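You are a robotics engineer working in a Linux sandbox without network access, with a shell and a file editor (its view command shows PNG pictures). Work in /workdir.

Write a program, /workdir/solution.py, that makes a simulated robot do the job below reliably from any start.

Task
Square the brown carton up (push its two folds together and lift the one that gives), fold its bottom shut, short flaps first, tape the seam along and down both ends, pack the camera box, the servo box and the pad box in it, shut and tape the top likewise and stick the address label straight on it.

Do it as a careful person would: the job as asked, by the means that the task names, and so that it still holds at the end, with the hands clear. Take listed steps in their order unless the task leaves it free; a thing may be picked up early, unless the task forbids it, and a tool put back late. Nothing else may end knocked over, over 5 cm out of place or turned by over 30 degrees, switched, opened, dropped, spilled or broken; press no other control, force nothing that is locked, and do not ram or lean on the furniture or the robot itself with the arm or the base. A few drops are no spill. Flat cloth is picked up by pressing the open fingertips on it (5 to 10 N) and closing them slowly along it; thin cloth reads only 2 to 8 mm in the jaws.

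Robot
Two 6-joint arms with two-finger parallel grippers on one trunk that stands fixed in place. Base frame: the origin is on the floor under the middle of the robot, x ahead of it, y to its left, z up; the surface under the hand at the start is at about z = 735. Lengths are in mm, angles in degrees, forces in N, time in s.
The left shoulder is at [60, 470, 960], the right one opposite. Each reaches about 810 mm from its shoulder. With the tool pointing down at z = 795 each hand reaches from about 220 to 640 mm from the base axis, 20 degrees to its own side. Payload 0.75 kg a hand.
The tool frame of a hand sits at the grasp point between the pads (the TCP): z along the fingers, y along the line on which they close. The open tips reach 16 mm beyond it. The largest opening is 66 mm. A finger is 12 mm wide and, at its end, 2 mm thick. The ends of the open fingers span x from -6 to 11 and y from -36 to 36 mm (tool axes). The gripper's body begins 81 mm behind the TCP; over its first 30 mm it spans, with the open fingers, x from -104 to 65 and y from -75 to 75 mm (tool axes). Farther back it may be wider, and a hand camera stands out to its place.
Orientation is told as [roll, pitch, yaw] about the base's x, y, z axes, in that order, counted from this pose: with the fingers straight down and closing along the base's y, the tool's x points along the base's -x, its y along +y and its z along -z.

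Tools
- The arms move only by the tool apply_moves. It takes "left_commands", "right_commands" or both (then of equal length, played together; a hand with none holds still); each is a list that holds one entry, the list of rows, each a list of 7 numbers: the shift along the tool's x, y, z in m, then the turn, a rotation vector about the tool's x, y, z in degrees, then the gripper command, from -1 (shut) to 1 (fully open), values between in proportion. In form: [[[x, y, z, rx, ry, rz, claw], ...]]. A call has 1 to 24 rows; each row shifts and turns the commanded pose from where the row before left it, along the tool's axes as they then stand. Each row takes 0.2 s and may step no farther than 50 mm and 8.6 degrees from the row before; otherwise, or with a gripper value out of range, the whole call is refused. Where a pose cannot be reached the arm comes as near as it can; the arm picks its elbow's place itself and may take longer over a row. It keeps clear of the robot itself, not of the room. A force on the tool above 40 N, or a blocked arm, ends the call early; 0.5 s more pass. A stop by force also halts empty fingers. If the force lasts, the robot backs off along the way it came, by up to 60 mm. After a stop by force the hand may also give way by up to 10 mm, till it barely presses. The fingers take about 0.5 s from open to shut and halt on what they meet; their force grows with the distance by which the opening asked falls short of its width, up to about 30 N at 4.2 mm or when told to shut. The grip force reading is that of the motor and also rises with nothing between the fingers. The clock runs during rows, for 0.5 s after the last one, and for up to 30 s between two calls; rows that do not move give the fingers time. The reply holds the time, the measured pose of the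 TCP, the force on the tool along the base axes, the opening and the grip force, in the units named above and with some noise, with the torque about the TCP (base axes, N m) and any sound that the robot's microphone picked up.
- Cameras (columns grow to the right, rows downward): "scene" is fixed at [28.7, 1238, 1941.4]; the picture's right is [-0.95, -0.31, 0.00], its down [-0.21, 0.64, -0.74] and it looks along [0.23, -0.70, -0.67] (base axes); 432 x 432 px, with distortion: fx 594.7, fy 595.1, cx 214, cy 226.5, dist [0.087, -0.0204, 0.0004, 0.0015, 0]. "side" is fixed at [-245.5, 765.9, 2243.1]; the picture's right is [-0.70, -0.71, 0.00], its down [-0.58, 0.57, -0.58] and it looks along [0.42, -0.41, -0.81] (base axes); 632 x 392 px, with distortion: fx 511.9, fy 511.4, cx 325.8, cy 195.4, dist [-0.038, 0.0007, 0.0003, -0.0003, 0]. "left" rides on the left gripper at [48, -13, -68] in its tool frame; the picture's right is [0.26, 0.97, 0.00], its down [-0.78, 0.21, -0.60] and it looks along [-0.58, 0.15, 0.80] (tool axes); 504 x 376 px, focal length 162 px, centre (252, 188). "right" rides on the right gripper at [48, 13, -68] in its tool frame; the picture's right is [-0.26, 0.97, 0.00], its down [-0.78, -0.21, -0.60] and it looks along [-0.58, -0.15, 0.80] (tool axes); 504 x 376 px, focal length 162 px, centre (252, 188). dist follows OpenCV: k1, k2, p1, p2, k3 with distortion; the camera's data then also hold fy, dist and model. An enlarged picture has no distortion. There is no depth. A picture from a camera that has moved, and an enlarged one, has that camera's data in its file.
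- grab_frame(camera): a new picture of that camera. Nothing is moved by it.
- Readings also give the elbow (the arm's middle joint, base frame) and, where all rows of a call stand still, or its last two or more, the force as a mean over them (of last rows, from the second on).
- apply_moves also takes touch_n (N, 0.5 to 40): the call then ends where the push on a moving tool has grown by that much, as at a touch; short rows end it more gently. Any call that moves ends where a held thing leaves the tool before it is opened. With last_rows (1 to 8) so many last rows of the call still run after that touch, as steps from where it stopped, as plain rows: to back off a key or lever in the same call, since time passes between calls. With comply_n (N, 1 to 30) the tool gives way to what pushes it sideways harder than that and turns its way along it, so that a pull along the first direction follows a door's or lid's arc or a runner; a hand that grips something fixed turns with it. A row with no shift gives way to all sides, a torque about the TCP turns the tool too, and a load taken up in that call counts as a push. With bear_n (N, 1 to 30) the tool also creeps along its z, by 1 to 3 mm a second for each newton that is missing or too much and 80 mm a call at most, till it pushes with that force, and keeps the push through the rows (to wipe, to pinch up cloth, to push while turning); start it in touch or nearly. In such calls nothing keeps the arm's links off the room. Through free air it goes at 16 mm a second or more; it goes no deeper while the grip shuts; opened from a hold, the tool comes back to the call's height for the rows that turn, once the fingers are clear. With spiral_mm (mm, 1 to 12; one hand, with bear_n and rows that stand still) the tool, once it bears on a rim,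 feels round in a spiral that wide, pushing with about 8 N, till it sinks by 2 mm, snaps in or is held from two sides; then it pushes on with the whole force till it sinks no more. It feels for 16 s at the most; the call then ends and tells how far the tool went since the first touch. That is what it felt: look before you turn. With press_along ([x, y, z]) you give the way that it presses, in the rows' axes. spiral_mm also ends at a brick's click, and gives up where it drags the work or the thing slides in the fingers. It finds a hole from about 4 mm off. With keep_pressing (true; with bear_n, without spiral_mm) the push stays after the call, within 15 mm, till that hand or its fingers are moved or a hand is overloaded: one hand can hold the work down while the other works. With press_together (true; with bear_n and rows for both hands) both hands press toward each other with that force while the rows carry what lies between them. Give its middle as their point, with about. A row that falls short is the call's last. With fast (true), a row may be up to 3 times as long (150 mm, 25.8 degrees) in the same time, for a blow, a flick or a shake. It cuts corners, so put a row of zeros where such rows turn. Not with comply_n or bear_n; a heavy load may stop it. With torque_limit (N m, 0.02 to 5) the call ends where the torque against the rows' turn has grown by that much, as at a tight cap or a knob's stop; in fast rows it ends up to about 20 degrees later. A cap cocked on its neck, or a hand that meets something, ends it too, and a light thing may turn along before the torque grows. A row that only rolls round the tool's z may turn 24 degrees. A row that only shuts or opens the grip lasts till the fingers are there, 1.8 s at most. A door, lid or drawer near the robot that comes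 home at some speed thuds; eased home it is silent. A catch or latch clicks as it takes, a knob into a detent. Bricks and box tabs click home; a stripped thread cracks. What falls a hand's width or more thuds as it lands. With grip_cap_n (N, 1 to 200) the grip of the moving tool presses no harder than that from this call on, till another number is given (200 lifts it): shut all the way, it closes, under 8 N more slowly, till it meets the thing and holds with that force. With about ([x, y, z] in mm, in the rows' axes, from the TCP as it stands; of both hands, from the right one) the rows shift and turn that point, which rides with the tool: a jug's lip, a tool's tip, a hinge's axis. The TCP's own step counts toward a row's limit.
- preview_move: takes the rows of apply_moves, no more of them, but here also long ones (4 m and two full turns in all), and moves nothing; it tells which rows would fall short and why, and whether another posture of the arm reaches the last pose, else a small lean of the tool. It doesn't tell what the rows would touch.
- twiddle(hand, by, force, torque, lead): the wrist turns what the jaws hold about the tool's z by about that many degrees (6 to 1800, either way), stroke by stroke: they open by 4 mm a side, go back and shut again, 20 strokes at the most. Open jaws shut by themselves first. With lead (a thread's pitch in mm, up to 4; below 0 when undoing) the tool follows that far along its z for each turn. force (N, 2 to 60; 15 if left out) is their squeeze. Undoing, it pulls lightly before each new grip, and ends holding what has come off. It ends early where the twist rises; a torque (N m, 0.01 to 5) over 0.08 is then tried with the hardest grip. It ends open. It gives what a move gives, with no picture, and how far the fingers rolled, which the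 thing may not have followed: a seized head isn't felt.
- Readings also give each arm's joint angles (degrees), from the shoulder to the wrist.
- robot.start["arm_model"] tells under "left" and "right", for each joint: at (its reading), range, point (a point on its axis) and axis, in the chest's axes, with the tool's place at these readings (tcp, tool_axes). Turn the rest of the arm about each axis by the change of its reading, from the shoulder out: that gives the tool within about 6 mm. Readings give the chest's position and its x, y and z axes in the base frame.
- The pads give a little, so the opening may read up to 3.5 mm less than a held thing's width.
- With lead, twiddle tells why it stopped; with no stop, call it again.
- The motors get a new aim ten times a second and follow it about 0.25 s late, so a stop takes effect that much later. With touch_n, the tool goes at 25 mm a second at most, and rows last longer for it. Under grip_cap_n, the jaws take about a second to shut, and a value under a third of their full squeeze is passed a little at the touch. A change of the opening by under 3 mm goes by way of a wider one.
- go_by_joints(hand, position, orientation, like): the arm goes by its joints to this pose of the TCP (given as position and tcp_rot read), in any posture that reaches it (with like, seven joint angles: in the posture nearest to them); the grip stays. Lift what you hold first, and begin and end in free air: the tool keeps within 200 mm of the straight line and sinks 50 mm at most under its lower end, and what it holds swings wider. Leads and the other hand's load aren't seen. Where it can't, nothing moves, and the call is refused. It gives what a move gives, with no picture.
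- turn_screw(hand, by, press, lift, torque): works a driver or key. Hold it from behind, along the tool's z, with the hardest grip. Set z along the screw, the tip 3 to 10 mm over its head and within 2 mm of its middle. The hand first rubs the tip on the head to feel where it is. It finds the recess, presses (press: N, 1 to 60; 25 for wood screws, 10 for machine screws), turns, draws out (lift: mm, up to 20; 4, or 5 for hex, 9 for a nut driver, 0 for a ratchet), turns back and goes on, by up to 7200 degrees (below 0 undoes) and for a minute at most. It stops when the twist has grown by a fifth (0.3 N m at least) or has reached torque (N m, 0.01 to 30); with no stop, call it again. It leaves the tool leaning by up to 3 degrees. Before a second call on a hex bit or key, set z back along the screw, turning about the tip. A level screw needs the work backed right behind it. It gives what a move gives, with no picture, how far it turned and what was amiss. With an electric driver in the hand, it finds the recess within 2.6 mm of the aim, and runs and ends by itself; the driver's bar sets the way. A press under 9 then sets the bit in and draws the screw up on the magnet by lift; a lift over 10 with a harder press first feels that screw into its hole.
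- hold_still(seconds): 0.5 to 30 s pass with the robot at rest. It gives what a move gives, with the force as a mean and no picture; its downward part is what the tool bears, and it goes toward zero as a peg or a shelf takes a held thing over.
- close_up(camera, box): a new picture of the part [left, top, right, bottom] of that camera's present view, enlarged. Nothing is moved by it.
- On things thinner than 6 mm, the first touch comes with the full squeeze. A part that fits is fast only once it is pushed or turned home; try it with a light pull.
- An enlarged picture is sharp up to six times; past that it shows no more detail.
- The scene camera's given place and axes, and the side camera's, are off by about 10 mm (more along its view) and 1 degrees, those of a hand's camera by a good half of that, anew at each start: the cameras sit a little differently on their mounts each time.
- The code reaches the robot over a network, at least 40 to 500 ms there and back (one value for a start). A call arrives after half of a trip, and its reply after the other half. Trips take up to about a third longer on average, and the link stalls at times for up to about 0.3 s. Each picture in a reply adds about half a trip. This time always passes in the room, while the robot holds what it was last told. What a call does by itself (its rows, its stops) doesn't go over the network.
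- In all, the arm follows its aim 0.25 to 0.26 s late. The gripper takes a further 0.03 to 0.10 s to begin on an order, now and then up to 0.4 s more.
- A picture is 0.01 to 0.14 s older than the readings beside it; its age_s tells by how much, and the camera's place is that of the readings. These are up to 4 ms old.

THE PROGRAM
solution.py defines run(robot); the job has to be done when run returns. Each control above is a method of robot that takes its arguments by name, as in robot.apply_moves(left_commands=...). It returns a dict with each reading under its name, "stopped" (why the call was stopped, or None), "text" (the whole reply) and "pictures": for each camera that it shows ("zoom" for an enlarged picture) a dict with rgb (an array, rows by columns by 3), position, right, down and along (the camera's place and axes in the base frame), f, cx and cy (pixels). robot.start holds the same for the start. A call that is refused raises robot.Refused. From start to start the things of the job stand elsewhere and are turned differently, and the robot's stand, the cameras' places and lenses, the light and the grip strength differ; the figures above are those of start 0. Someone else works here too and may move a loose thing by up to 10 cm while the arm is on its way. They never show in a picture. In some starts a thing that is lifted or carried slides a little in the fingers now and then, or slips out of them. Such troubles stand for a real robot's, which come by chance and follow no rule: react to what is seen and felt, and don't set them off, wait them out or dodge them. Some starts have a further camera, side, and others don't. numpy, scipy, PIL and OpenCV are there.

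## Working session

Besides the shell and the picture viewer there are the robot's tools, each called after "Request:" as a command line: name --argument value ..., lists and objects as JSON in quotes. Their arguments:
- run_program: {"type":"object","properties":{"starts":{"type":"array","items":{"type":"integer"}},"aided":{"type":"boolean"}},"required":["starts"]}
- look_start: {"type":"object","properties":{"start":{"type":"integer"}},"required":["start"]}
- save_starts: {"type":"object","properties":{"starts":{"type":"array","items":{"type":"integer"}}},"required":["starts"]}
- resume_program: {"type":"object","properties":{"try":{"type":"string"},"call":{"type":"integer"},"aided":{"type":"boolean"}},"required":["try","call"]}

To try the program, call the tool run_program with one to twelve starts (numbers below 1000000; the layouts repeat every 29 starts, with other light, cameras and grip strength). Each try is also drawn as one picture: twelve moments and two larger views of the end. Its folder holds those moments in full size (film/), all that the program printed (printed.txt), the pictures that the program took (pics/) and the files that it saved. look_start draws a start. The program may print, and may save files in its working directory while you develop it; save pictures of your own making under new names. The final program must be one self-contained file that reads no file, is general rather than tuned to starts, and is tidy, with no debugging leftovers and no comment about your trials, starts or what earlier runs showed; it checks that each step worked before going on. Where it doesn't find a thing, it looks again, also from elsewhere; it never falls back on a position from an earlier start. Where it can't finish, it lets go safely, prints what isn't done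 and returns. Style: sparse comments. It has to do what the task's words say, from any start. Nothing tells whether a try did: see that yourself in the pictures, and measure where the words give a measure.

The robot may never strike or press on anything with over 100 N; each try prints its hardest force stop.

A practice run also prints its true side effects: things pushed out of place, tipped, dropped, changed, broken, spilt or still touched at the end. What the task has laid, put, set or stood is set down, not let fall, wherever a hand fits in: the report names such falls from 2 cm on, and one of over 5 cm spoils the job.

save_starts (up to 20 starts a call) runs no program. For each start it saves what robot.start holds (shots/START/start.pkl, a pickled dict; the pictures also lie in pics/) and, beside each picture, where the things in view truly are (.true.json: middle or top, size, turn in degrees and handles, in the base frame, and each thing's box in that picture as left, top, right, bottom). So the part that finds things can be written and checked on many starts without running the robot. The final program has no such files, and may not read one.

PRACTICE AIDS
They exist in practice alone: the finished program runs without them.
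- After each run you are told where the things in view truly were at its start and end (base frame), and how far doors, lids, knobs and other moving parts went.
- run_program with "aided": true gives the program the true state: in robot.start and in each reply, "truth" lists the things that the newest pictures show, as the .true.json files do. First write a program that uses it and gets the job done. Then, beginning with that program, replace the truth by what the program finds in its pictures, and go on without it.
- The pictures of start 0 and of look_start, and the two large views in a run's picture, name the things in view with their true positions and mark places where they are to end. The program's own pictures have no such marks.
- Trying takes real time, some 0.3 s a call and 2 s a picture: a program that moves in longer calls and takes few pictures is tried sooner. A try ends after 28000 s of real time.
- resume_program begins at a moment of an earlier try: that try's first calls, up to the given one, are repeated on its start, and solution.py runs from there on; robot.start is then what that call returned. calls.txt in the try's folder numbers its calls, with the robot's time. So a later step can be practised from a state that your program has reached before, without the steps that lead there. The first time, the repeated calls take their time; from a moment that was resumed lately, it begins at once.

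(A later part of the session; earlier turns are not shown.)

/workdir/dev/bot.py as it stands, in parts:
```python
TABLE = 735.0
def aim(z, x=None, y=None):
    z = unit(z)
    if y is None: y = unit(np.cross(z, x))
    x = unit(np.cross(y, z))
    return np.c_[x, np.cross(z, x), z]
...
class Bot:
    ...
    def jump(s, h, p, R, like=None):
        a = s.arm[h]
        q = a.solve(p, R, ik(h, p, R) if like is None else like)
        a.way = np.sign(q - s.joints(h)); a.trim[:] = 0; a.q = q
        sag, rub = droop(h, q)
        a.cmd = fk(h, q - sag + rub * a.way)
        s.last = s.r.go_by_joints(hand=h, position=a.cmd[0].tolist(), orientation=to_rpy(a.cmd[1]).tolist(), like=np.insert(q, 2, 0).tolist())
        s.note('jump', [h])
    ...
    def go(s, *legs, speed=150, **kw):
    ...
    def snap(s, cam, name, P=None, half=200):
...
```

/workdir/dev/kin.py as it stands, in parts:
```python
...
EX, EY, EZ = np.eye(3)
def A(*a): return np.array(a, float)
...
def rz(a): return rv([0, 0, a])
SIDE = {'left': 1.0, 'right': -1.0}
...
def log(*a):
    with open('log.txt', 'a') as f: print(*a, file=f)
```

View /tmp/m.png

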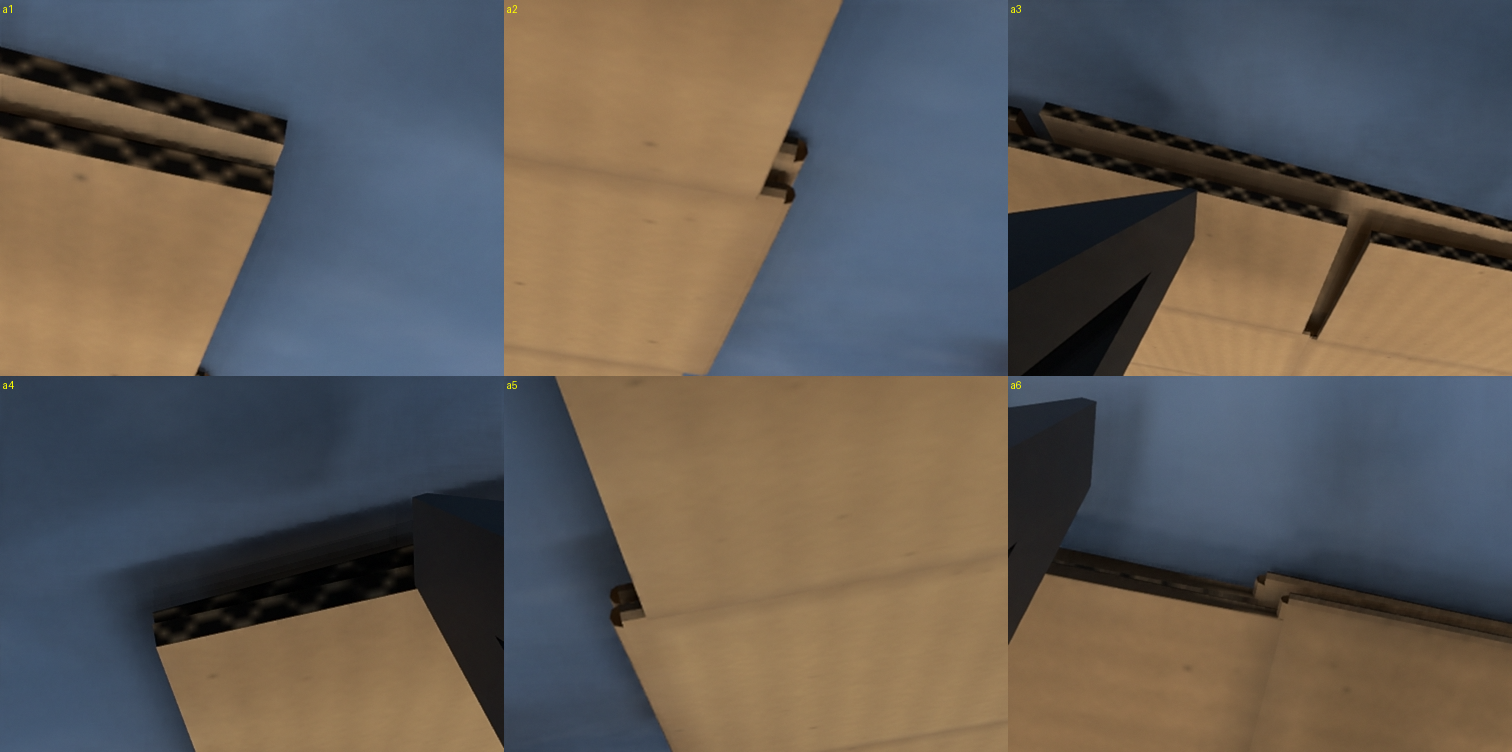

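```bash
cd /workdir/dev; cat > e1.py <<'EOF'
L, Rr = 'left', 'right'
sin = lambda a: np.sin(np.radians(a)); cos = lambda a: np.cos(np.radians(a))
def run(robot):
    b = Bot(robot)
    b.arm[L].off = A(.88,.56+.5,-.39,-3.02,.74,-.27); b.arm[Rr].off = A(-.58,0,.33,2.47,-1.09,4.35)
    c = A(361,96,TABLE); yaw=-94.4
    first = True
    for k,(lt,rt,rop) in enumerate(((28,18,0),(28,28,0),(20,20,0),(28,15,66))):
        e = rz(yaw) @ EX; f = np.cross(EZ, e); F0 = c - 110*e; K = c + 110*e; V = c+40*e+60*EZ
        RL = aim(e*sin(lt) - EZ*cos(lt), x=-f); RR = aim(-e*sin(rt) - EZ*cos(rt), x=-f)
        left = lambda P: (P - RL @ A(0,0,16), RL, 0)
        right = lambda P: (P - RR @ A(0,-rop/2,16), RR, rop)
        if first: b.jump(Rr, *right(K+165*e+60*EZ)[:2]); b.jump(L, *left(F0-15*e+60*EZ)[:2]); first=False
        b.go({Rr:right(K+165*e+30*EZ), L:left(F0-15*e+30*EZ)}, speed=80)
        b.go({Rr:right(K+165*e+2*EZ), L:left(F0-15*e+0*EZ)}, speed=30)
        b.go({Rr:right(K+150*e+2*EZ), L:left(F0+0*EZ)}, speed=30)
        for j,(s,up) in enumerate(((10,3),(20,8),(20,22),(23,40))):
            b.go({Rr:right(K+(150-s)*e+up*EZ), L:left(F0+s*.8*e-s*.15*EZ)}, speed=20)
            b.snap('side','s%d_%d'%(k,j),V,300)
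            if b.last['stopped']: break
        if b.T['left wall']['now']>5:
            for h in SIDE: 
                p,R=b.arm[h].goal; b.go({h:(p+A(0,SIDE[h]*40,20),R)},speed=30)
            b.snap('side','end',V,300); return
        b.go({Rr:right(K+140*e+4*EZ), L:left(F0+5*e)}, speed=30)
        b.go({Rr:right(K+165*e+4*EZ), L:left(F0-15*e+2*EZ)},{Rr:right(K+165*e+30*EZ), L:left(F0-15*e+30*EZ)}, speed=50)
        b.snap('side','r%d'%k,V,300)
        c = A(*b.T['brown carton']['centre'][:2],TABLE); yaw=b.T['brown carton']['yaw']
EOF
cat kin.py bot.py e1.py > ../solution.py; cat > lg.sh <<'EOF'
#!/bin/bash
sed "s/'[lbfr][TB]': -*0.0,* *//g; s/  */ /g; s/\[ /[/g; s/\.0\([],]\)/\1/g; s/'//g" "$@"
EOF
chmod +x lg.sh
```

```text
(no output)
```

Request:
run_program --starts '[0]' --aided true

```text
start 0: the program ran to its end; ended at 68 s after 54 calls; force stops 1, the hardest at 40 N; side effects: none; picture: runs/012_start0/film.png
truly, at the start (base frame, mm): brown carton middle [361.0, 96.0, 737.0], turned -94.0 degrees; camera box middle [613.0, 236.0, 752.0], turned 89.0 degrees; brown carton inside top [317.0, 99.0, 813.0], turned -94.0 degrees; servo box middle [523.0, 282.0, 755.0], turned -104.0 degrees; pad box middle [439.0, 391.0, 751.0], turned 6.0 degrees; address label middle [498.0, -450.0, 810.0], turned -100.0 degrees; ball of twine middle [435.0, 520.0, 770.0], turned -90.0 degrees; brown carton back bottom flap middle [261.0, -47.0, 746.0], turned to 0.0 degrees (shut 90.0, open 0.0); brown carton back wall middle [350.0, -54.0, 746.0], turned to 178.0 degrees (shut 90.0, open 0.0); brown carton left wall middle [364.0, 131.0, 743.0], turned to 2.0 degrees (shut 90.0, open 0.0); brown carton left top flap middle [449.0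, 124.0, 743.0], turned to 0.0 degrees (shut 90.0, open 0.0); brown carton back top flap middle [438.0, -61.0, 746.0], turned to 0.0 degrees (shut 90.0, open 0.0); brown carton front bottom flap middle [273.0, 103.0, 737.0], turned to 0.0 degrees (shut 90.0, open 0.0); brown carton left bottom flap middle [279.0, 137.0, 743.0], turned to 0.0 degrees (shut 90.0, open 0.0); brown carton front top flap middle [450.0, 89.0, 737.0], turned to 0.0 degrees (shut 90.0, open 0.0); red tape gun middle [433.0, -275.0, 764.0], turned -5.0 degrees
truly, at the end (base frame, mm): brown carton middle [365.0, 105.0, 737.0], turned -93.0 degrees; camera box middle [613.0, 236.0, 752.0], turned 89.0 degrees; brown carton inside top [320.0, 107.0, 813.0], turned -93.0 degrees; servo box middle [523.0, 282.0, 755.0], turned -104.0 degrees; pad box middle [439.0, 391.0, 751.0], turned 6.0 degrees; address label middle [498.0, -450.0, 810.0], turned -100.0 degrees; brown carton left wall middle [367.0, 140.0, 743.0], turned to 2.0 degrees (shut 90.0, open 0.0); brown carton back wall middle [356.0, -45.0, 746.0], turned to 178.0 degrees (shut 90.0, open 0.0); brown carton left top flap middle [451.0, 135.0, 743.0], turned to 0.0 degrees (shut 90.0, open 0.0); brown carton right bottom flap middle [270.0, -75.0, 739.0], turned to -0.0 degrees (shut 90.0, open 0.0); brown carton left bottom flap middle [282.0, 145.0, 743.0], turned to 0.0 degrees (shut 90.0, open 0.0); brown carton back top flap middle [445.0, -49.0, 746.0], turned to 0.1 degrees (shut 90.0, open 0.0); brown carton back bottom flap middle [268.0, -40.0, 746.0], turned to 0.0 degrees (shut 90.0, open 0.0); brown carton front top flap middle [453.0, 100.0, 737.0], turned to 0.0 degrees (shut 90.0, open 0.0); brown carton front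 bottom flap middle [276.0, 110.0, 737.0], turned to 0.1 degrees (shut 90.0, open 0.0); red tape gun middle [433.0, -275.0, 764.0], turned -5.0 degrees
truly, parts that move: brown carton back bottom flap turns from 90 (shut) to 0 (open) degrees: 0 at the start, 0 to 0 on the way, 0 at the end; brown carton back wall turns from 90 (shut) to 0 (open) degrees: 178 at the start, 178 to 178 on the way, 178 at the end; brown carton left wall turns from 90 (shut) to 0 (open) degrees: 2 at the start, 2 to 2 on the way, 2 at the end; brown carton left top flap turns from 90 (shut) to 0 (open) degrees: 0 at the start, 0 to 0 on the way, 0 at the end; brown carton back top flap turns from 90 (shut) to 0 (open) degrees: 0 at the start, 0 to 0.1 on the way, 0.1 at the end; brown carton front bottom flap turns from 90 (shut) to 0 (open) degrees: 0 at the start, 0 to 0.1 on the way, 0.1 at the end; brown carton left bottom flap turns from 90 (shut) to 0 (open) degrees: 0 at the start, 0 to 0 on the way, 0 at the end; brown carton front top flap turns from 90 (shut) to 0 (open) degrees: 0 at the start, 0 to 0.1 on the way, 0 at the end
```

```bash
cd /workdir/runs/012*; ../../dev/lg.sh log.txt | grep -B2 "truth [se]" | grep -v '^--' | sed 's/\] \[[^]]*\] F/] F/'
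```

```text
10 move l [369.4 205.2 747.6] err [4.9 9.3 0.1] F [-3.3 16.1 9.2] op 0.1 
10 move r [341.4 -158.2 753.2] err [0. -9.6 -1.9] F [-9.3 -21.1 12.6] op 0.0 
 truth s0_0 ([364, 95, 737], -95, 0) {lw: 2, bw: 178, fB: 0.1}
12 move l [368.8 197.2 746.1] err [8.5 17.2 1. ] F [-7.4 29. 17.6] op 0.1 
12 move r [342.2 -148.2 758.2] err [1.2 -19.1 -6.7] F [-8.2 -29.7 11.8] op 0.0 
 truth s0_1 ([367, 95, 737], -95, 0) {lw: 2, bw: 178, fT: 0.1, fB: 0.1}
14 move l [368.8 197.2 746.1] err [10.1 16.8 0.9] F [-6.3 29.5 16.3] op 0.1 
14 move r [342.2 -148.2 772.2] err [0.5 -19.1 -15.2] F [-0.3 -24.5 -3.4] op 0.0 
 truth s0_2 ([367, 95, 739], -95, 1) {lw: 2, bw: 178, fT: 0.1, fB: 0.1}
17 move l [368.6 194.8 745.7] err [11.3 18.8 1.5] F [-6.4 29.8 16.5] op 0.1 
17 move r [342.4 -145.2 790.2] err [1.5 -21.2 -12.5] F [-3.7 -24.7 -2.5] op 0.0 
 truth s0_3 ([368, 94, 744], -95, 4) {lw: 2, bw: 178, fT: 0.1, fB: 0.1}
28 move l [369.6 205.2 747.6] err [6.3 8.5 -0.7] F [-4.9 17.9 10.8] op 0.1 
28 move r [344. -160.9 752.1] err [2.5 -9. -1.7] F [-9.4 -21.5 13.6] op 0.0 
 truth s1_0 ([365, 94, 737], -94, 0) {lw: 2, bw: 178, fT: 0.1, fB: 0.1}
29 move l [369.1 197.3 746.1] err [9.8 16.3 0.9] F [-7.8 28.6 19. ] op 0.1 
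29 move r [344.7 -150.9 757.1] err [4.7 -19. -6.4] F [-6.4 -29.3 1.4] op 0.0 
 truth s1_1 ([368, 94, 737], -94, 0) {lw: 2, bw: 178, fT: 0.1, fB: 0.1}
31 move l [369.1 197.3 746.1] err [11. 15.9 0.9] F [-5.2 25.9 16.9] op 0.1 
31 move r [344.7 -150.9 771.1] err [2.9 -19.1 -12.6] F [-0.8 -20.4 -4.6] op 0.0 
 truth s1_2 ([369, 94, 739], -95, 1) {lw: 2, bw: 178, fT: 0.1, fB: 0.1}
34 move l [368.9 194.9 745.7] err [12. 18.5 1.4] F [-7. 28.8 17.7] op 0.1 
34 move r [344.9 -147.9 789.1] err [2.8 -21. -14.4] F [-3.5 -28.5 -2.5] op 0.0 
 truth s1_3 ([369, 94, 744], -95, 4) {lw: 2, bw: 178, fT: 0.1, fB: 0.1}
44 move l [367.6 203.3 748.5] err [5.6 9.2 -0.5] F [-6.7 18.5 12.6] op 0.1 
44 move r [348.6 -159.1 753. ] err [1.1 -9.6 -1. ] F [-7.9 -16.6 9.7] op 0.0 
 truth s2_0 ([365, 94, 737], -93, 0) {lw: 2, bw: 178, fT: 0.1, fB: 0.1}
47 move l [367.2 195.3 747. ] err [8.5 17.1 1. ] F [-2. 2.9 5.5] op 0.1 stopped in row 3 (left hand): the force on the tool passed its limit at 40 N (the readings 
47 move r [349.2 -149.1 758. ] err [2.2 -19.6 -6.1] F [-1.5 -3.1 3.4] op 0.0 stopped in row 3 (left hand): the force on the tool passed its limit at 40 N (the readings 
 truth s2_1 ([367, 94, 737], -93, 0) {lw: 2, bw: 178, fT: 0.1, fB: 0.1}
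56 move l [369.7 203.4 747.6] err [4.1 -4.3 7.4] F [-2. 2.6 1.9] op 0.1 
56 move r [352.4 -128. 762. ] err [3.5 1.1 8. ] F [-4. -3.6 2.1] op 66.0 
 truth s3_0 ([365, 103, 737], -93, 0) {lw: 2, bw: 178, bT: 0.1, fB: 0.1}
58 move l [369.3 195.4 746.1] err [4.3 -3.1 7.6] F [-3.4 1.9 1.6] op 0.1 
58 move r [352.9 -118. 767. ] err [4.3 2.8 9.3] F [-2.8 -3.6 1.9] op 66.0 
 truth s3_1 ([365, 104, 737], -93, 0) {lw: 2, bw: 178, bT: 0.1, fB: 0.1}
60 move l [369.3 195.4 746.1] err [4.5 -3.8 7.5] F [-2.4 1.9 0.7] op 0.1 
60 move r [352.9 -118. 781. ] err [4. 4.8 11. ] F [1.3 0.4 -2.4] op 66.0 
 truth s3_2 ([365, 104, 737], -93, 0) {lw: 2, bw: 178, bT: 0.1, fB: 0.1}
63 move l [369.2 193. 745.7] err [5.2 -2.9 7.7] F [-2.6 2.2 2.6] op 0.1 
63 move r [353. -115. 799.] err [3.7 2. 7.7] F [0.7 -0.8 -3.5] op 66.0 
 truth s3_3 ([365, 104, 737], -93, 0) {lw: 2, bw: 178, bT: 0.1, fB: 0.1, }
```

```bash
cd /workdir; ls; ls dev; cat dev/kin.py; cat dev/bot.py; cat dev/e1.py; cat dev/lg.sh; cat dev/mont.py
```

```text
dev
pics
runs
shots
solution.py
start0
an1.py
an2.py
an3.py
an4.py
an5.py
an6.py
bot.py
e1.py
kin.py
lg.sh
lib0.py
mont.py
ortho.py
vis0.py
import time, pickle
import numpy as np
import cv2
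from PIL import Image
from scipy.spatial.transform import Rotation as Rot
np.set_printoptions(precision=1, suppress=True, linewidth=200)
R0 = np.diag([-1.0, 1.0, -1.0])
EX, EY, EZ = np.eye(3)
def A(*a): return np.array(a, float)
def unit(v): return np.asarray(v, float) / np.linalg.norm(v)
def rpy(r, p, y): return Rot.from_euler('xyz', [r, p, y], degrees=True).as_matrix() @ R0
def to_rpy(R): return Rot.from_matrix(R @ R0).as_euler('xyz', degrees=True)
def rv(v): return cv2.Rodrigues(np.radians(np.asarray(v, float)))[0]
def vr(R): return np.degrees(Rot.from_matrix(R).as_rotvec())
def rx(a): return rv([a, 0, 0])
def ry(a): return rv([0, a, 0])
def rz(a): return rv([0, 0, a])
SIDE = {'left': 1.0, 'right': -1.0}
UPPER, FORE, HAND = np.hypot(59.55, 300), 300.0, 200.0
BEND = np.degrees(np.arctan2(59.55, 300))
QLO, QHI = A(-175, -104, 2, -175, -105, -175), A(175, 70, 178, 175, 126, 175)
TOOL = np.array([[0, 0, 1.0], [0, 1, 0], [-1, 0, 0]])
def shoulder(h): return A(60, 470 * SIDE[h], 960)
def chain(h, q):
    m = -SIDE[h]
    S = shoulder(h)
    R1 = rz(m * q[0]); R2 = R1 @ ry(q[1])
    E = S + R2 @ A(59.55, 0, 300)
    R3 = R2 @ ry(q[2] - 90)
    W = E + R3 @ A(FORE, 0, 0)
    R4 = R3 @ rx(m * q[3]); R5 = R4 @ ry(q[4]); R6 = R5 @ rx(m * q[5])
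    axes = np.array([m * EZ, R1[:, 1], R1[:, 1], m * R3[:, 0], R4[:, 1], m * R5[:, 0]])
    return W + HAND * R6[:, 0], R6 @ TOOL, axes, np.array([S, S, E, W, W, W])
def fk(h, q): return chain(h, q)[:2]
def ik(h, p, R, near=None):
    m = -SIDE[h]
    w = p - HAND * R[:, 2] - shoulder(h)
    r, d = np.hypot(w[0], w[1]), np.linalg.norm(w)
    yaw = np.degrees(np.arctan2(w[1], w[0]))
    c = (UPPER ** 2 + d * d - FORE ** 2) / (2 * UPPER * d)
    up = np.degrees(np.arctan2(r, w[2]) - np.arccos(np.clip(c, -1, 1)))
    e = UPPER * A(np.sin(np.radians(up)), np.cos(np.radians(up)))
    q2 = up - BEND
    q3 = np.degrees(np.arctan2(r - e[0], w[2] - e[1])) - q2
    M = (rz(yaw) @ ry(q2 + q3 - 90)).T @ R @ TOOL.T
    b = np.degrees(np.arccos(np.clip(M[0, 0], -1, 1)))
    a = np.degrees(np.arctan2(M[1, 0], -M[2, 0])); g = np.degrees(np.arctan2(M[0, 1], M[0, 2]))
    wrap = lambda x: (x + 180) % 360 - 180
    sols = [A(m * yaw, q2, q3, m * a, b, m * g), A(m * yaw, q2, q3, m * wrap(a + 180), -b, m * wrap(g + 180))]
    if near is None: return sols[0]
    for s in sols: s[3:] = near[3:] + wrap(s[3:] - near[3:])
    return min(sols, key=lambda s: np.abs(s - near).sum())
def margin(q): return min((q - QLO).min(), (QHI - q).min())
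def log(*a):
    with open('log.txt', 'a') as f: print(*a, file=f)

TABLE = 735.0
def aim(z, x=None, y=None):
    z = unit(z)
    if y is None: y = unit(np.cross(z, x))
    x = unit(np.cross(y, z))
    return np.c_[x, np.cross(z, x), z]
def levers(h, q):
    p, R, ax, pt = chain(h, q)
    G = np.zeros(6)
    for c, n in ((pt[2], 2), (pt[3], 3), (p - 100 * R[:, 2] - 10 * R[:, 0], 6)):
        G[:n] += (ax[:n] * np.cross(c - pt[:n], -EZ)).sum(1) / 1000
    return G
def droop(h, q):
    G = levers(h, q)
    return G * A(0, 1.05, .5, 5, 3, 0) + A(.04, .2, .1, 0, -.08, .1), A(.22, .5 + .65 * abs(G[1]), .5, .22, .32, .3)
class Stop(Exception): pass
class Arm:
    def __init__(s, h, q):
        s.h, s.off, s.mount = h, np.zeros(6), np.zeros(6)
        s.q = q.copy(); s.cmd = fk(h, q); s.way = np.zeros(6); s.trim = np.zeros(6); s.grip = 1.0
    def true(s, q): return fk(s.h, q + s.off)
    @property
    def goal(s): return s.true(s.q)
    def solve(s, p, R, near=None):
        near = s.q if near is None else near
        q = ik(s.h, p, R, near + s.off) - s.off
        if margin(q) < 1.5 or np.linalg.norm(s.true(q)[0] - p) > 1:
            raise Stop(f'{s.h} hand cannot reach {p} {to_rpy(R)} {q}')
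        return q
    def row(s, q, grip):
        d = q - s.q
        s.way = np.clip(s.way + d / .15, -1, 1); s.trim *= np.exp(-np.abs(d) / 10); s.q = q; s.grip = grip
        sag, rub = droop(s.h, q)
        p, R = fk(s.h, np.clip(q - sag + rub * s.way + s.trim, QLO + .3, QHI - .3))
        p0, Ra = s.cmd
        d, w = Ra.T @ (p - p0), vr(Ra.T @ R)
        d *= min(1, 49.5 / max(np.linalg.norm(d), 1e-9)); w *= min(1, 8.55 / max(np.linalg.norm(w), 1e-9))
        s.cmd = (p0 + Ra @ d, Ra @ rv(w))
        return [*map(float, d / 1000), *map(float, w), float(grip)]
def claw(mm): return float(np.clip(mm / 33 - 1, -1, 1))
class Bot:
    def __init__(s, robot):
        s.r, s.last = robot, robot.start
        s.arm = {h: Arm(h, s.joints(h)) for h in SIDE}
    def joints(s, h): return np.delete(np.array(s.last[h + '_joint angles'], float), 2)
    def read(s, h): return np.array(s.last[h + '_position'], float), rpy(*s.last[h + '_tcp_rot'])
    def fine(s, h): return ik(h, *s.read(h), s.joints(h))
    def pose(s, h): return s.arm[h].true(s.fine(h))
    def force(s, h): return np.array(s.last[h + '_force'], float)
    def opening(s, h): return s.last[h + '_opening']
    def jump(s, h, p, R, like=None):
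        a = s.arm[h]
        q = a.solve(p, R, ik(h, p, R) if like is None else like)
        a.way = np.sign(q - s.joints(h)); a.trim[:] = 0; a.q = q
        sag, rub = droop(h, q)
        a.cmd = fk(h, q - sag + rub * a.way)
        s.last = s.r.go_by_joints(hand=h, position=a.cmd[0].tolist(), orientation=to_rpy(a.cmd[1]).tolist(), like=np.insert(q, 2, 0).tolist())
        s.note('jump', [h])
    def note(s, tag, hands):
        for h in hands:
            p, R = s.pose(h); g = s.arm[h].goal
            log('%.0f' % s.last['time_s'], tag, h[0], g[0], 'err', p - g[0], vr(R @ g[1].T), 'F', s.force(h), 'op', s.opening(h), (s.last['stopped'] or '')[:90], 'REACH' if 'reach' in s.last['text'] else '')
    def play(s, tracks, **kw):
        n = max(map(len, tracks.values()))
        Q = {}
        for h, t in tracks.items():
            a = s.arm[h]; q = a.q; Q[h] = []
            for p, R, g in t + t[-1:] * (n - len(t)):
                q = a.solve(p, R, q); Q[h].append((q, g))
        for i in range(0, n, 24):
            rows = {h + '_commands': [[s.arm[h].row(*e) for e in Q[h][i:i + 24]]] for h in Q}
            s.last = s.r.apply_moves(**rows, **kw)
            s.note('move', Q)
            if s.last['stopped']:
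                for h in Q:
                    a = s.arm[h]; a.q = s.fine(h); a.cmd = s.read(h); a.trim[:] = 0
                return False
        return True
    def go(s, *legs, speed=150, **kw):
        # each leg: {hand: (position, orientation[, opening])}
        hands = {h for leg in legs for h in leg}
        now = {h: (*s.arm[h].goal, s.arm[h].grip) for h in hands}
        tracks = {h: [] for h in hands}
        for leg in legs:
            to = dict(now)
            for h, t in leg.items():
                to[h] = (np.asarray(t[0], float), now[h][1] if t[1] is None else t[1], claw(t[2]) if len(t) > 2 else now[h][2])
            w = {h: vr(now[h][1].T @ to[h][1]) for h in hands}
            n = int(max(max(np.linalg.norm(to[h][0] - now[h][0]) / (speed * .2), np.linalg.norm(w[h]) / min(7, speed / 12)) for h in hands)) + 1
            for h in hands:
                for t in np.arange(1, n + 1) / n:
                    tracks[h].append((now[h][0] + t * (to[h][0] - now[h][0]), now[h][1] @ rv(t * w[h]), to[h][2]))
            now = to
        return s.play(tracks, **kw)
    def settle(s, *hands, tol=1.5, tries=3):
        for _ in range(tries):
            hands = [h for h in hands if np.linalg.norm(s.pose(h)[0] - s.arm[h].goal[0]) > tol or np.linalg.norm(vr(s.pose(h)[1].T @ s.arm[h].goal[1])) > tol * .7]
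            if not hands: return
            rows = {}
            for h in hands:
                a = s.arm[h]; e = a.q - s.fine(h)
                big = np.abs(e) > .1
                a.trim += .8 * e * big
                a.way = np.where(big & (e * a.way < 0), a.way + .6 * (np.sign(e) - a.way), a.way)
                rows[h + '_commands'] = [[a.row(a.q, a.grip)]]
            s.last = s.r.apply_moves(**rows); s.note('settle', hands)
    def jaws(s, rows=3, **mm):
        kw = {k: mm.pop(k) for k in list(mm) if k not in SIDE}
        for h in mm: s.arm[h].grip = claw(mm[h])
        s.last = s.r.apply_moves(**{h + '_commands': [[[0, 0, 0, 0, 0, 0, s.arm[h].grip]] * rows] for h in mm}, **kw)
        s.note('jaws', mm)
    def snap(s, cam, name, P=None, half=200):
        if P is None: r = s.r.grab_frame(camera=cam); p = r['pictures'][cam]
        else:
            p = s.r.start['pictures'].get(cam) if cam not in SIDE else None
            if p is None: p = s.r.grab_frame(camera=cam)['pictures'][cam]
            d = np.array(P) - p['position']; z = d @ p['along']
            u, v = p['cx'] + p['f'] * (d @ p['right']) / z, p['cy'] + p['f'] * (d @ p['down']) / z
            k = half * p['f'] / z
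            H, W = p['rgb'].shape[:2]
            r = s.r.close_up(camera=cam, box=[int(max(0, u - k)), int(max(0, v - k * H / W)), int(min(W, u + k)), int(min(H, v + k * H / W))]); p = r['pictures']['zoom']
        Image.fromarray(p['rgb']).save(name + '.png')
        if 'truth' in r:
            T = {t['name'].replace('brown carton ', ''): t for t in r['truth']}
            s.T = {**getattr(s, 'T', {}), **T}
            c = T.get('brown carton')
            log('   truth', name, (c['centre'], c['yaw'], c['tilt']) if c else '', {''.join(w[0] for w in k.split()) if 'bottom' not in k and 'top' not in k else k[0] + k.split()[1][0].upper(): t['now'] for k, t in T.items() if 'now' in t and 'punch' not in k})
        return p
L, Rr = 'left', 'right'
sin = lambda a: np.sin(np.radians(a)); cos = lambda a: np.cos(np.radians(a))
def run(robot):
    b = Bot(robot)
    b.arm[L].off = A(.88,.56+.5,-.39,-3.02,.74,-.27); b.arm[Rr].off = A(-.58,0,.33,2.47,-1.09,4.35)
    c = A(361,96,TABLE); yaw=-94.4
    first = True
    for k,(lt,rt,rop) in enumerate(((28,18,0),(28,28,0),(20,20,0),(28,15,66))):
        e = rz(yaw) @ EX; f = np.cross(EZ, e); F0 = c - 110*e; K = c + 110*e; V = c+40*e+60*EZ
        RL = aim(e*sin(lt) - EZ*cos(lt), x=-f); RR = aim(-e*sin(rt) - EZ*cos(rt), x=-f)
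        left = lambda P: (P - RL @ A(0,0,16), RL, 0)
        right = lambda P: (P - RR @ A(0,-rop/2,16), RR, rop)
        if first: b.jump(Rr, *right(K+165*e+60*EZ)[:2]); b.jump(L, *left(F0-15*e+60*EZ)[:2]); first=False
        b.go({Rr:right(K+165*e+30*EZ), L:left(F0-15*e+30*EZ)}, speed=80)
        b.go({Rr:right(K+165*e+2*EZ), L:left(F0-15*e+0*EZ)}, speed=30)
        b.go({Rr:right(K+150*e+2*EZ), L:left(F0+0*EZ)}, speed=30)
        for j,(s,up) in enumerate(((10,3),(20,8),(20,22),(23,40))):
            b.go({Rr:right(K+(150-s)*e+up*EZ), L:left(F0+s*.8*e-s*.15*EZ)}, speed=20)
            b.snap('side','s%d_%d'%(k,j),V,300)
            if b.last['stopped']: break
        if b.T['left wall']['now']>5:
            for h in SIDE: 
                p,R=b.arm[h].goal; b.go({h:(p+A(0,SIDE[h]*40,20),R)},speed=30)
            b.snap('side','end',V,300); return
        b.go({Rr:right(K+140*e+4*EZ), L:left(F0+5*e)}, speed=30)
        b.go({Rr:right(K+165*e+4*EZ), L:left(F0-15*e+2*EZ)},{Rr:right(K+165*e+30*EZ), L:left(F0-15*e+30*EZ)}, speed=50)
        b.snap('side','r%d'%k,V,300)
        c = A(*b.T['brown carton']['centre'][:2],TABLE); yaw=b.T['brown carton']['yaw']
#!/bin/bash
sed "s/'[lbfr][TB]': -*0.0,* *//g; s/  */ /g; s/\[ /[/g; s/\.0\([],]\)/\1/g; s/'//g" "$@"
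import sys, glob, os
from PIL import Image, ImageDraw
def mont(files, out='/tmp/m.png', cols=3, w=None):
    ims=[Image.open(f).convert('RGB') for f in files]
    if w: ims=[i.resize((w,int(i.height*w/i.width)),Image.LANCZOS) for i in ims]
    W=max(i.width for i in ims)
    rows=[ims[k:k+cols] for k in range(0,len(ims),cols)]
    Hs=[max(i.height for i in r) for r in rows]
    M=Image.new('RGB',(W*min(cols,len(ims)),sum(Hs)))
    for k,i in enumerate(ims):
        x,y=(k%cols)*W,sum(Hs[:k//cols])
        M.paste(i,(x,y)); ImageDraw.Draw(M).text((x+3,y+3),'/'.join(files[k].split('/')[-2:]).replace('.png','')[-28:],fill=(255,255,0))
    M.save(out)
if __name__=='__main__':
    a=sys.argv[1:]
    mont(a[2:],cols=int(a[0]),w=int(a[1]) or None)
```

View /workdir/start0/pics/000_scene.png

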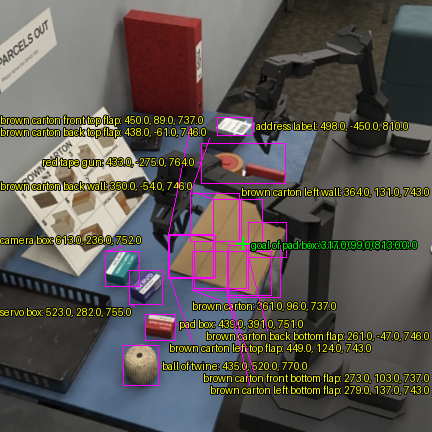

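```bash
cd /workdir; cat > dev/e2.py <<'EOF'
import os
L, Rr = 'left', 'right'
sin = lambda a: np.sin(np.radians(a)); cos = lambda a: np.cos(np.radians(a))
def run(robot):
    log(os.getcwd(), os.listdir('.'), os.getpid())
    b = Bot(robot)
    b.arm[L].off = A(.88,.56+.5,-.39,-3.02,.74,-.27); b.arm[Rr].off = A(-.58,0,.33,2.47,-1.09,4.35)
    c = A(361,96,TABLE); yaw=-94.4
    e = rz(yaw) @ EX; f = np.cross(EZ, e); F0 = c - 110*e; K = c + 110*e; V = c+40*e+60*EZ
    rt=20; rop=66
    RL = aim(e*sin(15) - EZ*cos(15) - f*.15, x=-f); RR = aim(-e*sin(rt) - EZ*cos(rt), x=-f)
    left = lambda P: (P - RL @ A(0,0,16), RL, 0)
    right = lambda P: (P - RR @ A(0,-rop/2,16), RR, rop)
    P = K - 35*e - 117*f
    b.jump(Rr, *right(K+165*e+60*EZ)[:2]); b.jump(L, *left(P+60*EZ)[:2])
    b.go({Rr:right(K+165*e+30*EZ), L:left(P+30*EZ)}, speed=80)
    b.go({Rr:right(K+165*e+2*EZ), L:left(P+4*EZ)}, speed=30)
    b.snap('side','s0',V,300)
    b.go({Rr:right(K+150*e+2*EZ)}, speed=30)
    for j,th in enumerate((4,8,12,17)):
        b.go({Rr:right(K+(150*cos(th)-5)*e+(150*sin(th)-3)*EZ)}, speed=20)
        b.snap('side','s1_%d'%(j),V,300)
    b.go({L:left(P+90*EZ-20*f)}, speed=50)
    b.snap('side','s2',V,300)
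    b.go({Rr:right(K+150*e+5*EZ)},{Rr:right(K+175*e+5*EZ)}, speed=30)
    b.snap('side','s3',V,300)
EOF
cat dev/kin.py dev/bot.py dev/e2.py > solution.py
```

```text
(no output)
```

Request:
run_program --starts '[0,0]' --aided true

```text
start 0: the program ran to its end; ended at 23 s after 18 calls; force stops 0; side effects: none; picture: runs/013_start0/film.png
truly, at the start (base frame, mm): brown carton middle [361.0, 96.0, 737.0], turned -94.0 degrees; camera box middle [613.0, 236.0, 752.0], turned 89.0 degrees; brown carton inside top [317.0, 99.0, 813.0], turned -94.0 degrees; servo box middle [523.0, 282.0, 755.0], turned -104.0 degrees; pad box middle [439.0, 391.0, 751.0], turned 6.0 degrees; address label middle [498.0, -450.0, 810.0], turned -100.0 degrees; ball of twine middle [435.0, 520.0, 770.0], turned -90.0 degrees; brown carton back bottom flap middle [261.0, -47.0, 746.0], turned to 0.0 degrees (shut 90.0, open 0.0); brown carton back wall middle [350.0, -54.0, 746.0], turned to 178.0 degrees (shut 90.0, open 0.0); brown carton left wall middle [364.0, 131.0, 743.0], turned to 2.0 degrees (shut 90.0, open 0.0); brown carton left top flap middle [449.0, 124.0, 743.0], turned to 0.0 degrees (shut 90.0, open 0.0); brown carton back top flap middle [438.0, -61.0, 746.0], turned to 0.0 degrees (shut 90.0, open 0.0); brown carton front bottom flap middle [273.0, 103.0, 737.0], turned to 0.0 degrees (shut 90.0, open 0.0); brown carton left bottom flap middle [279.0, 137.0, 743.0], turned to 0.0 degrees (shut 90.0, open 0.0); brown carton front top flap middle [450.0, 89.0, 737.0], turned to 0.0 degrees (shut 90.0, open 0.0); red tape gun middle [433.0, -275.0, 764.0], turned -5.0 degrees
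truly, at the end (base frame, mm): brown carton middle [361.0, 97.0, 737.0], turned -93.0 degrees; camera box middle [613.0, 236.0, 752.0], turned 89.0 degrees; brown carton inside top [316.0, 100.0, 814.0], turned -93.0 degrees; servo box middle [523.0, 282.0, 755.0], turned -104.0 degrees; pad box middle [439.0, 391.0, 751.0], turned 6.0 degrees; address label middle [498.0, -450.0, 810.0], turned -100.0 degrees; brown carton right wall middle [350.0, -88.0, 740.0], turned to 2.0 degrees (shut 90.0, open 0.0); brown carton back wall middle [352.0, -52.0, 746.0], turned to 178.0 degrees (shut 90.0, open 0.0); brown carton right bottom flap middle [265.0, -82.0, 739.0], turned to -0.4 degrees (shut 90.0, open 0.0); brown carton back bottom flap middle [263.0, -47.0, 746.0], turned to 0.9 degrees (shut 90.0, open 0.0); brown carton front bottom flap middle [272.0, 103.0, 738.0], turned to 1.2 degrees (shut 90.0, open 0.0); brown carton back top flap middle [440.0, -58.0, 746.0], turned to 0.0 degrees (shut 90.0, open 0.0); brown carton left bottom flap middle [278.0, 137.0, 744.0], turned to -1.3 degrees (shut 90.0, open 0.0); red tape gun middle [433.0, -275.0, 764.0], turned -5.0 degrees; brown carton left wall middle [363.0, 132.0, 743.0], turned to 2.0 degrees (shut 90.0, open 0.0); brown carton front top flap middle [450.0, 92.0, 737.0], turned to 0.1 degrees (shut 90.0, open 0.0)
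truly, parts that move: brown carton back bottom flap turns from 90 (shut) to 0 (open) degrees: 0 at the start, 0 to 2.1 on the way, 0.9 at the end; brown carton back wall turns from 90 (shut) to 0 (open) degrees: 178 at the start, 178 to 178 on the way, 178 at the end; brown carton left wall turns from 90 (shut) to 0 (open) degrees: 2 at the start, 2 to 2 on the way, 2 at the end; brown carton left top flap turns from 90 (shut) to 0 (open) degrees: 0 at the start, 0 to 0 on the way, 0 at the end; brown carton back top flap turns from 90 (shut) to 0 (open) degrees: 0 at the start, 0 to 0 on the way, 0 at the end; brown carton front bottom flap turns from 90 (shut) to 0 (open) degrees: 0 at the start, 0 to 1.9 on the way, 1.2 at the end; brown carton left bottom flap turns from 90 (shut) to 0 (open) degrees: 0 at the start, -1.4 to 0 on the way, -1.3 at the end; brown carton front top flap turns from 90 (shut) to 0 (open) degrees: 0 at the start, 0 to 0.1 on the way, 0.1 at the end
```

```bash
cd /workdir; bash dev/lg.sh runs/013_start0/log.txt; python dev/mont.py 3 500 runs/013_start0/s*.png
```

```text
/workdir/runs/013_start0 [.link, solution.py, printed.txt, pics] 1886
2 jump r [341.9 -152.7 821.3] err [0.5 0.4 0.2] [-0.1 -0.3 0.3] F [3.8 3.3 -1.2] op 66.1 
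4 jump l [241.3 34.1 810.3] err [-0.1 0.9 -0.9] [0.4 0.1 -0.1] F [1.3 -0.3 0.5] op 65.9 
6 move l [241.3 34.1 780.3] err [-2. 1.6 -1.5] [0.1 0.3 -0.2] F [0.8 0.5 2.3] op 0.1 
6 move r [341.9 -152.7 791.3] err [0.1 -1.2 -2.5] [-0. -0. -0.2] F [-0.2 -0.2 1.2] op 66.1 
7 move l [241.3 34.1 754.3] err [-1.8 2.3 2.9] [0.2 0.2 -0.3] F [-1.5 4.5 6.1] op 0.1 
7 move r [341.9 -152.7 763.3] err [0.2 -2.2 -1.5] [-0.3 -0. -0.2] F [0.7 -0.8 1.6] op 66.1 
 truth s0 ([361, 96, 737], -94, 0) {bB: 0.6, bw: 178, lw: 2, }
9 move r [343. -137.8 763.3] err [-0.9 0.1 0.3] [-0.1 0.3 -0.1] F [-3.3 -2.6 1.5] op 66.1 
10 move r [343.4 -132.4 768.8] err [-1.5 -2.9 -2. ] [-0.3 0.2 0.2] F [0.3 -3. -3.7] op 66.1 
 truth s1_0 ([361, 96, 738], -94, 0) {fB: 0.4, bB: 0.9, bw: 178, lw: 2, }
12 move r [343.5 -131.3 779.2] err [-0.4 -2.7 -2.6] [-0.3 0.1 0.4] F [-0.2 -2.9 -5.2] op 66.1 
 truth s1_1 ([361, 97, 741], -94, 2) {fB: 1.9, bB: 2.1, bw: 178, lB: -1.4, lw: 2, }
14 move r [343.6 -129.5 789.5] err [-0.2 0.5 0.5] [-0.1 0. 0.1] F [-1.3 -0.3 -3.2] op 66.1 
 truth s1_2 ([361, 97, 737], -93, 0) {fB: 1.2, bB: 1.1, bw: 178, lB: -1.3, lw: 2, fT: 0.1, }
16 move r [343.9 -126.3 802.2] err [-0.3 0.7 0.7] [-0.1 0.3 0.1] F [-0.2 -1. -4.6] op 66.1 
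 truth s1_3 ([361, 97, 737], -93, 0) {fB: 1.2, bB: 1, bw: 178, lB: -1.3, lw: 2, fT: 0.1, }
19 move l [221.3 35.6 840.3] err [-0.7 2.3 -2.8] [0.8 0.2 0.1] F [0.3 0.5 -1.7] op 0.1 
 truth s2 ([361, 97, 737], -93, 0) {bw: 178, bB: 0.9, fB: 1.2, lB: -1.3, lw: 2, fT: 0.1, }
23 move r [341.1 -162.7 766.3] err [1.1 -0.2 0.3] [0.1 -0. -0.1] F [3.5 3. -2.5] op 66.1 
 truth s3 ([361, 97, 737], -93, 0) {bw: 178, bB: 0.9, fB: 1.2, lB: -1.3, lw: 2, fT: 0.1, }
```

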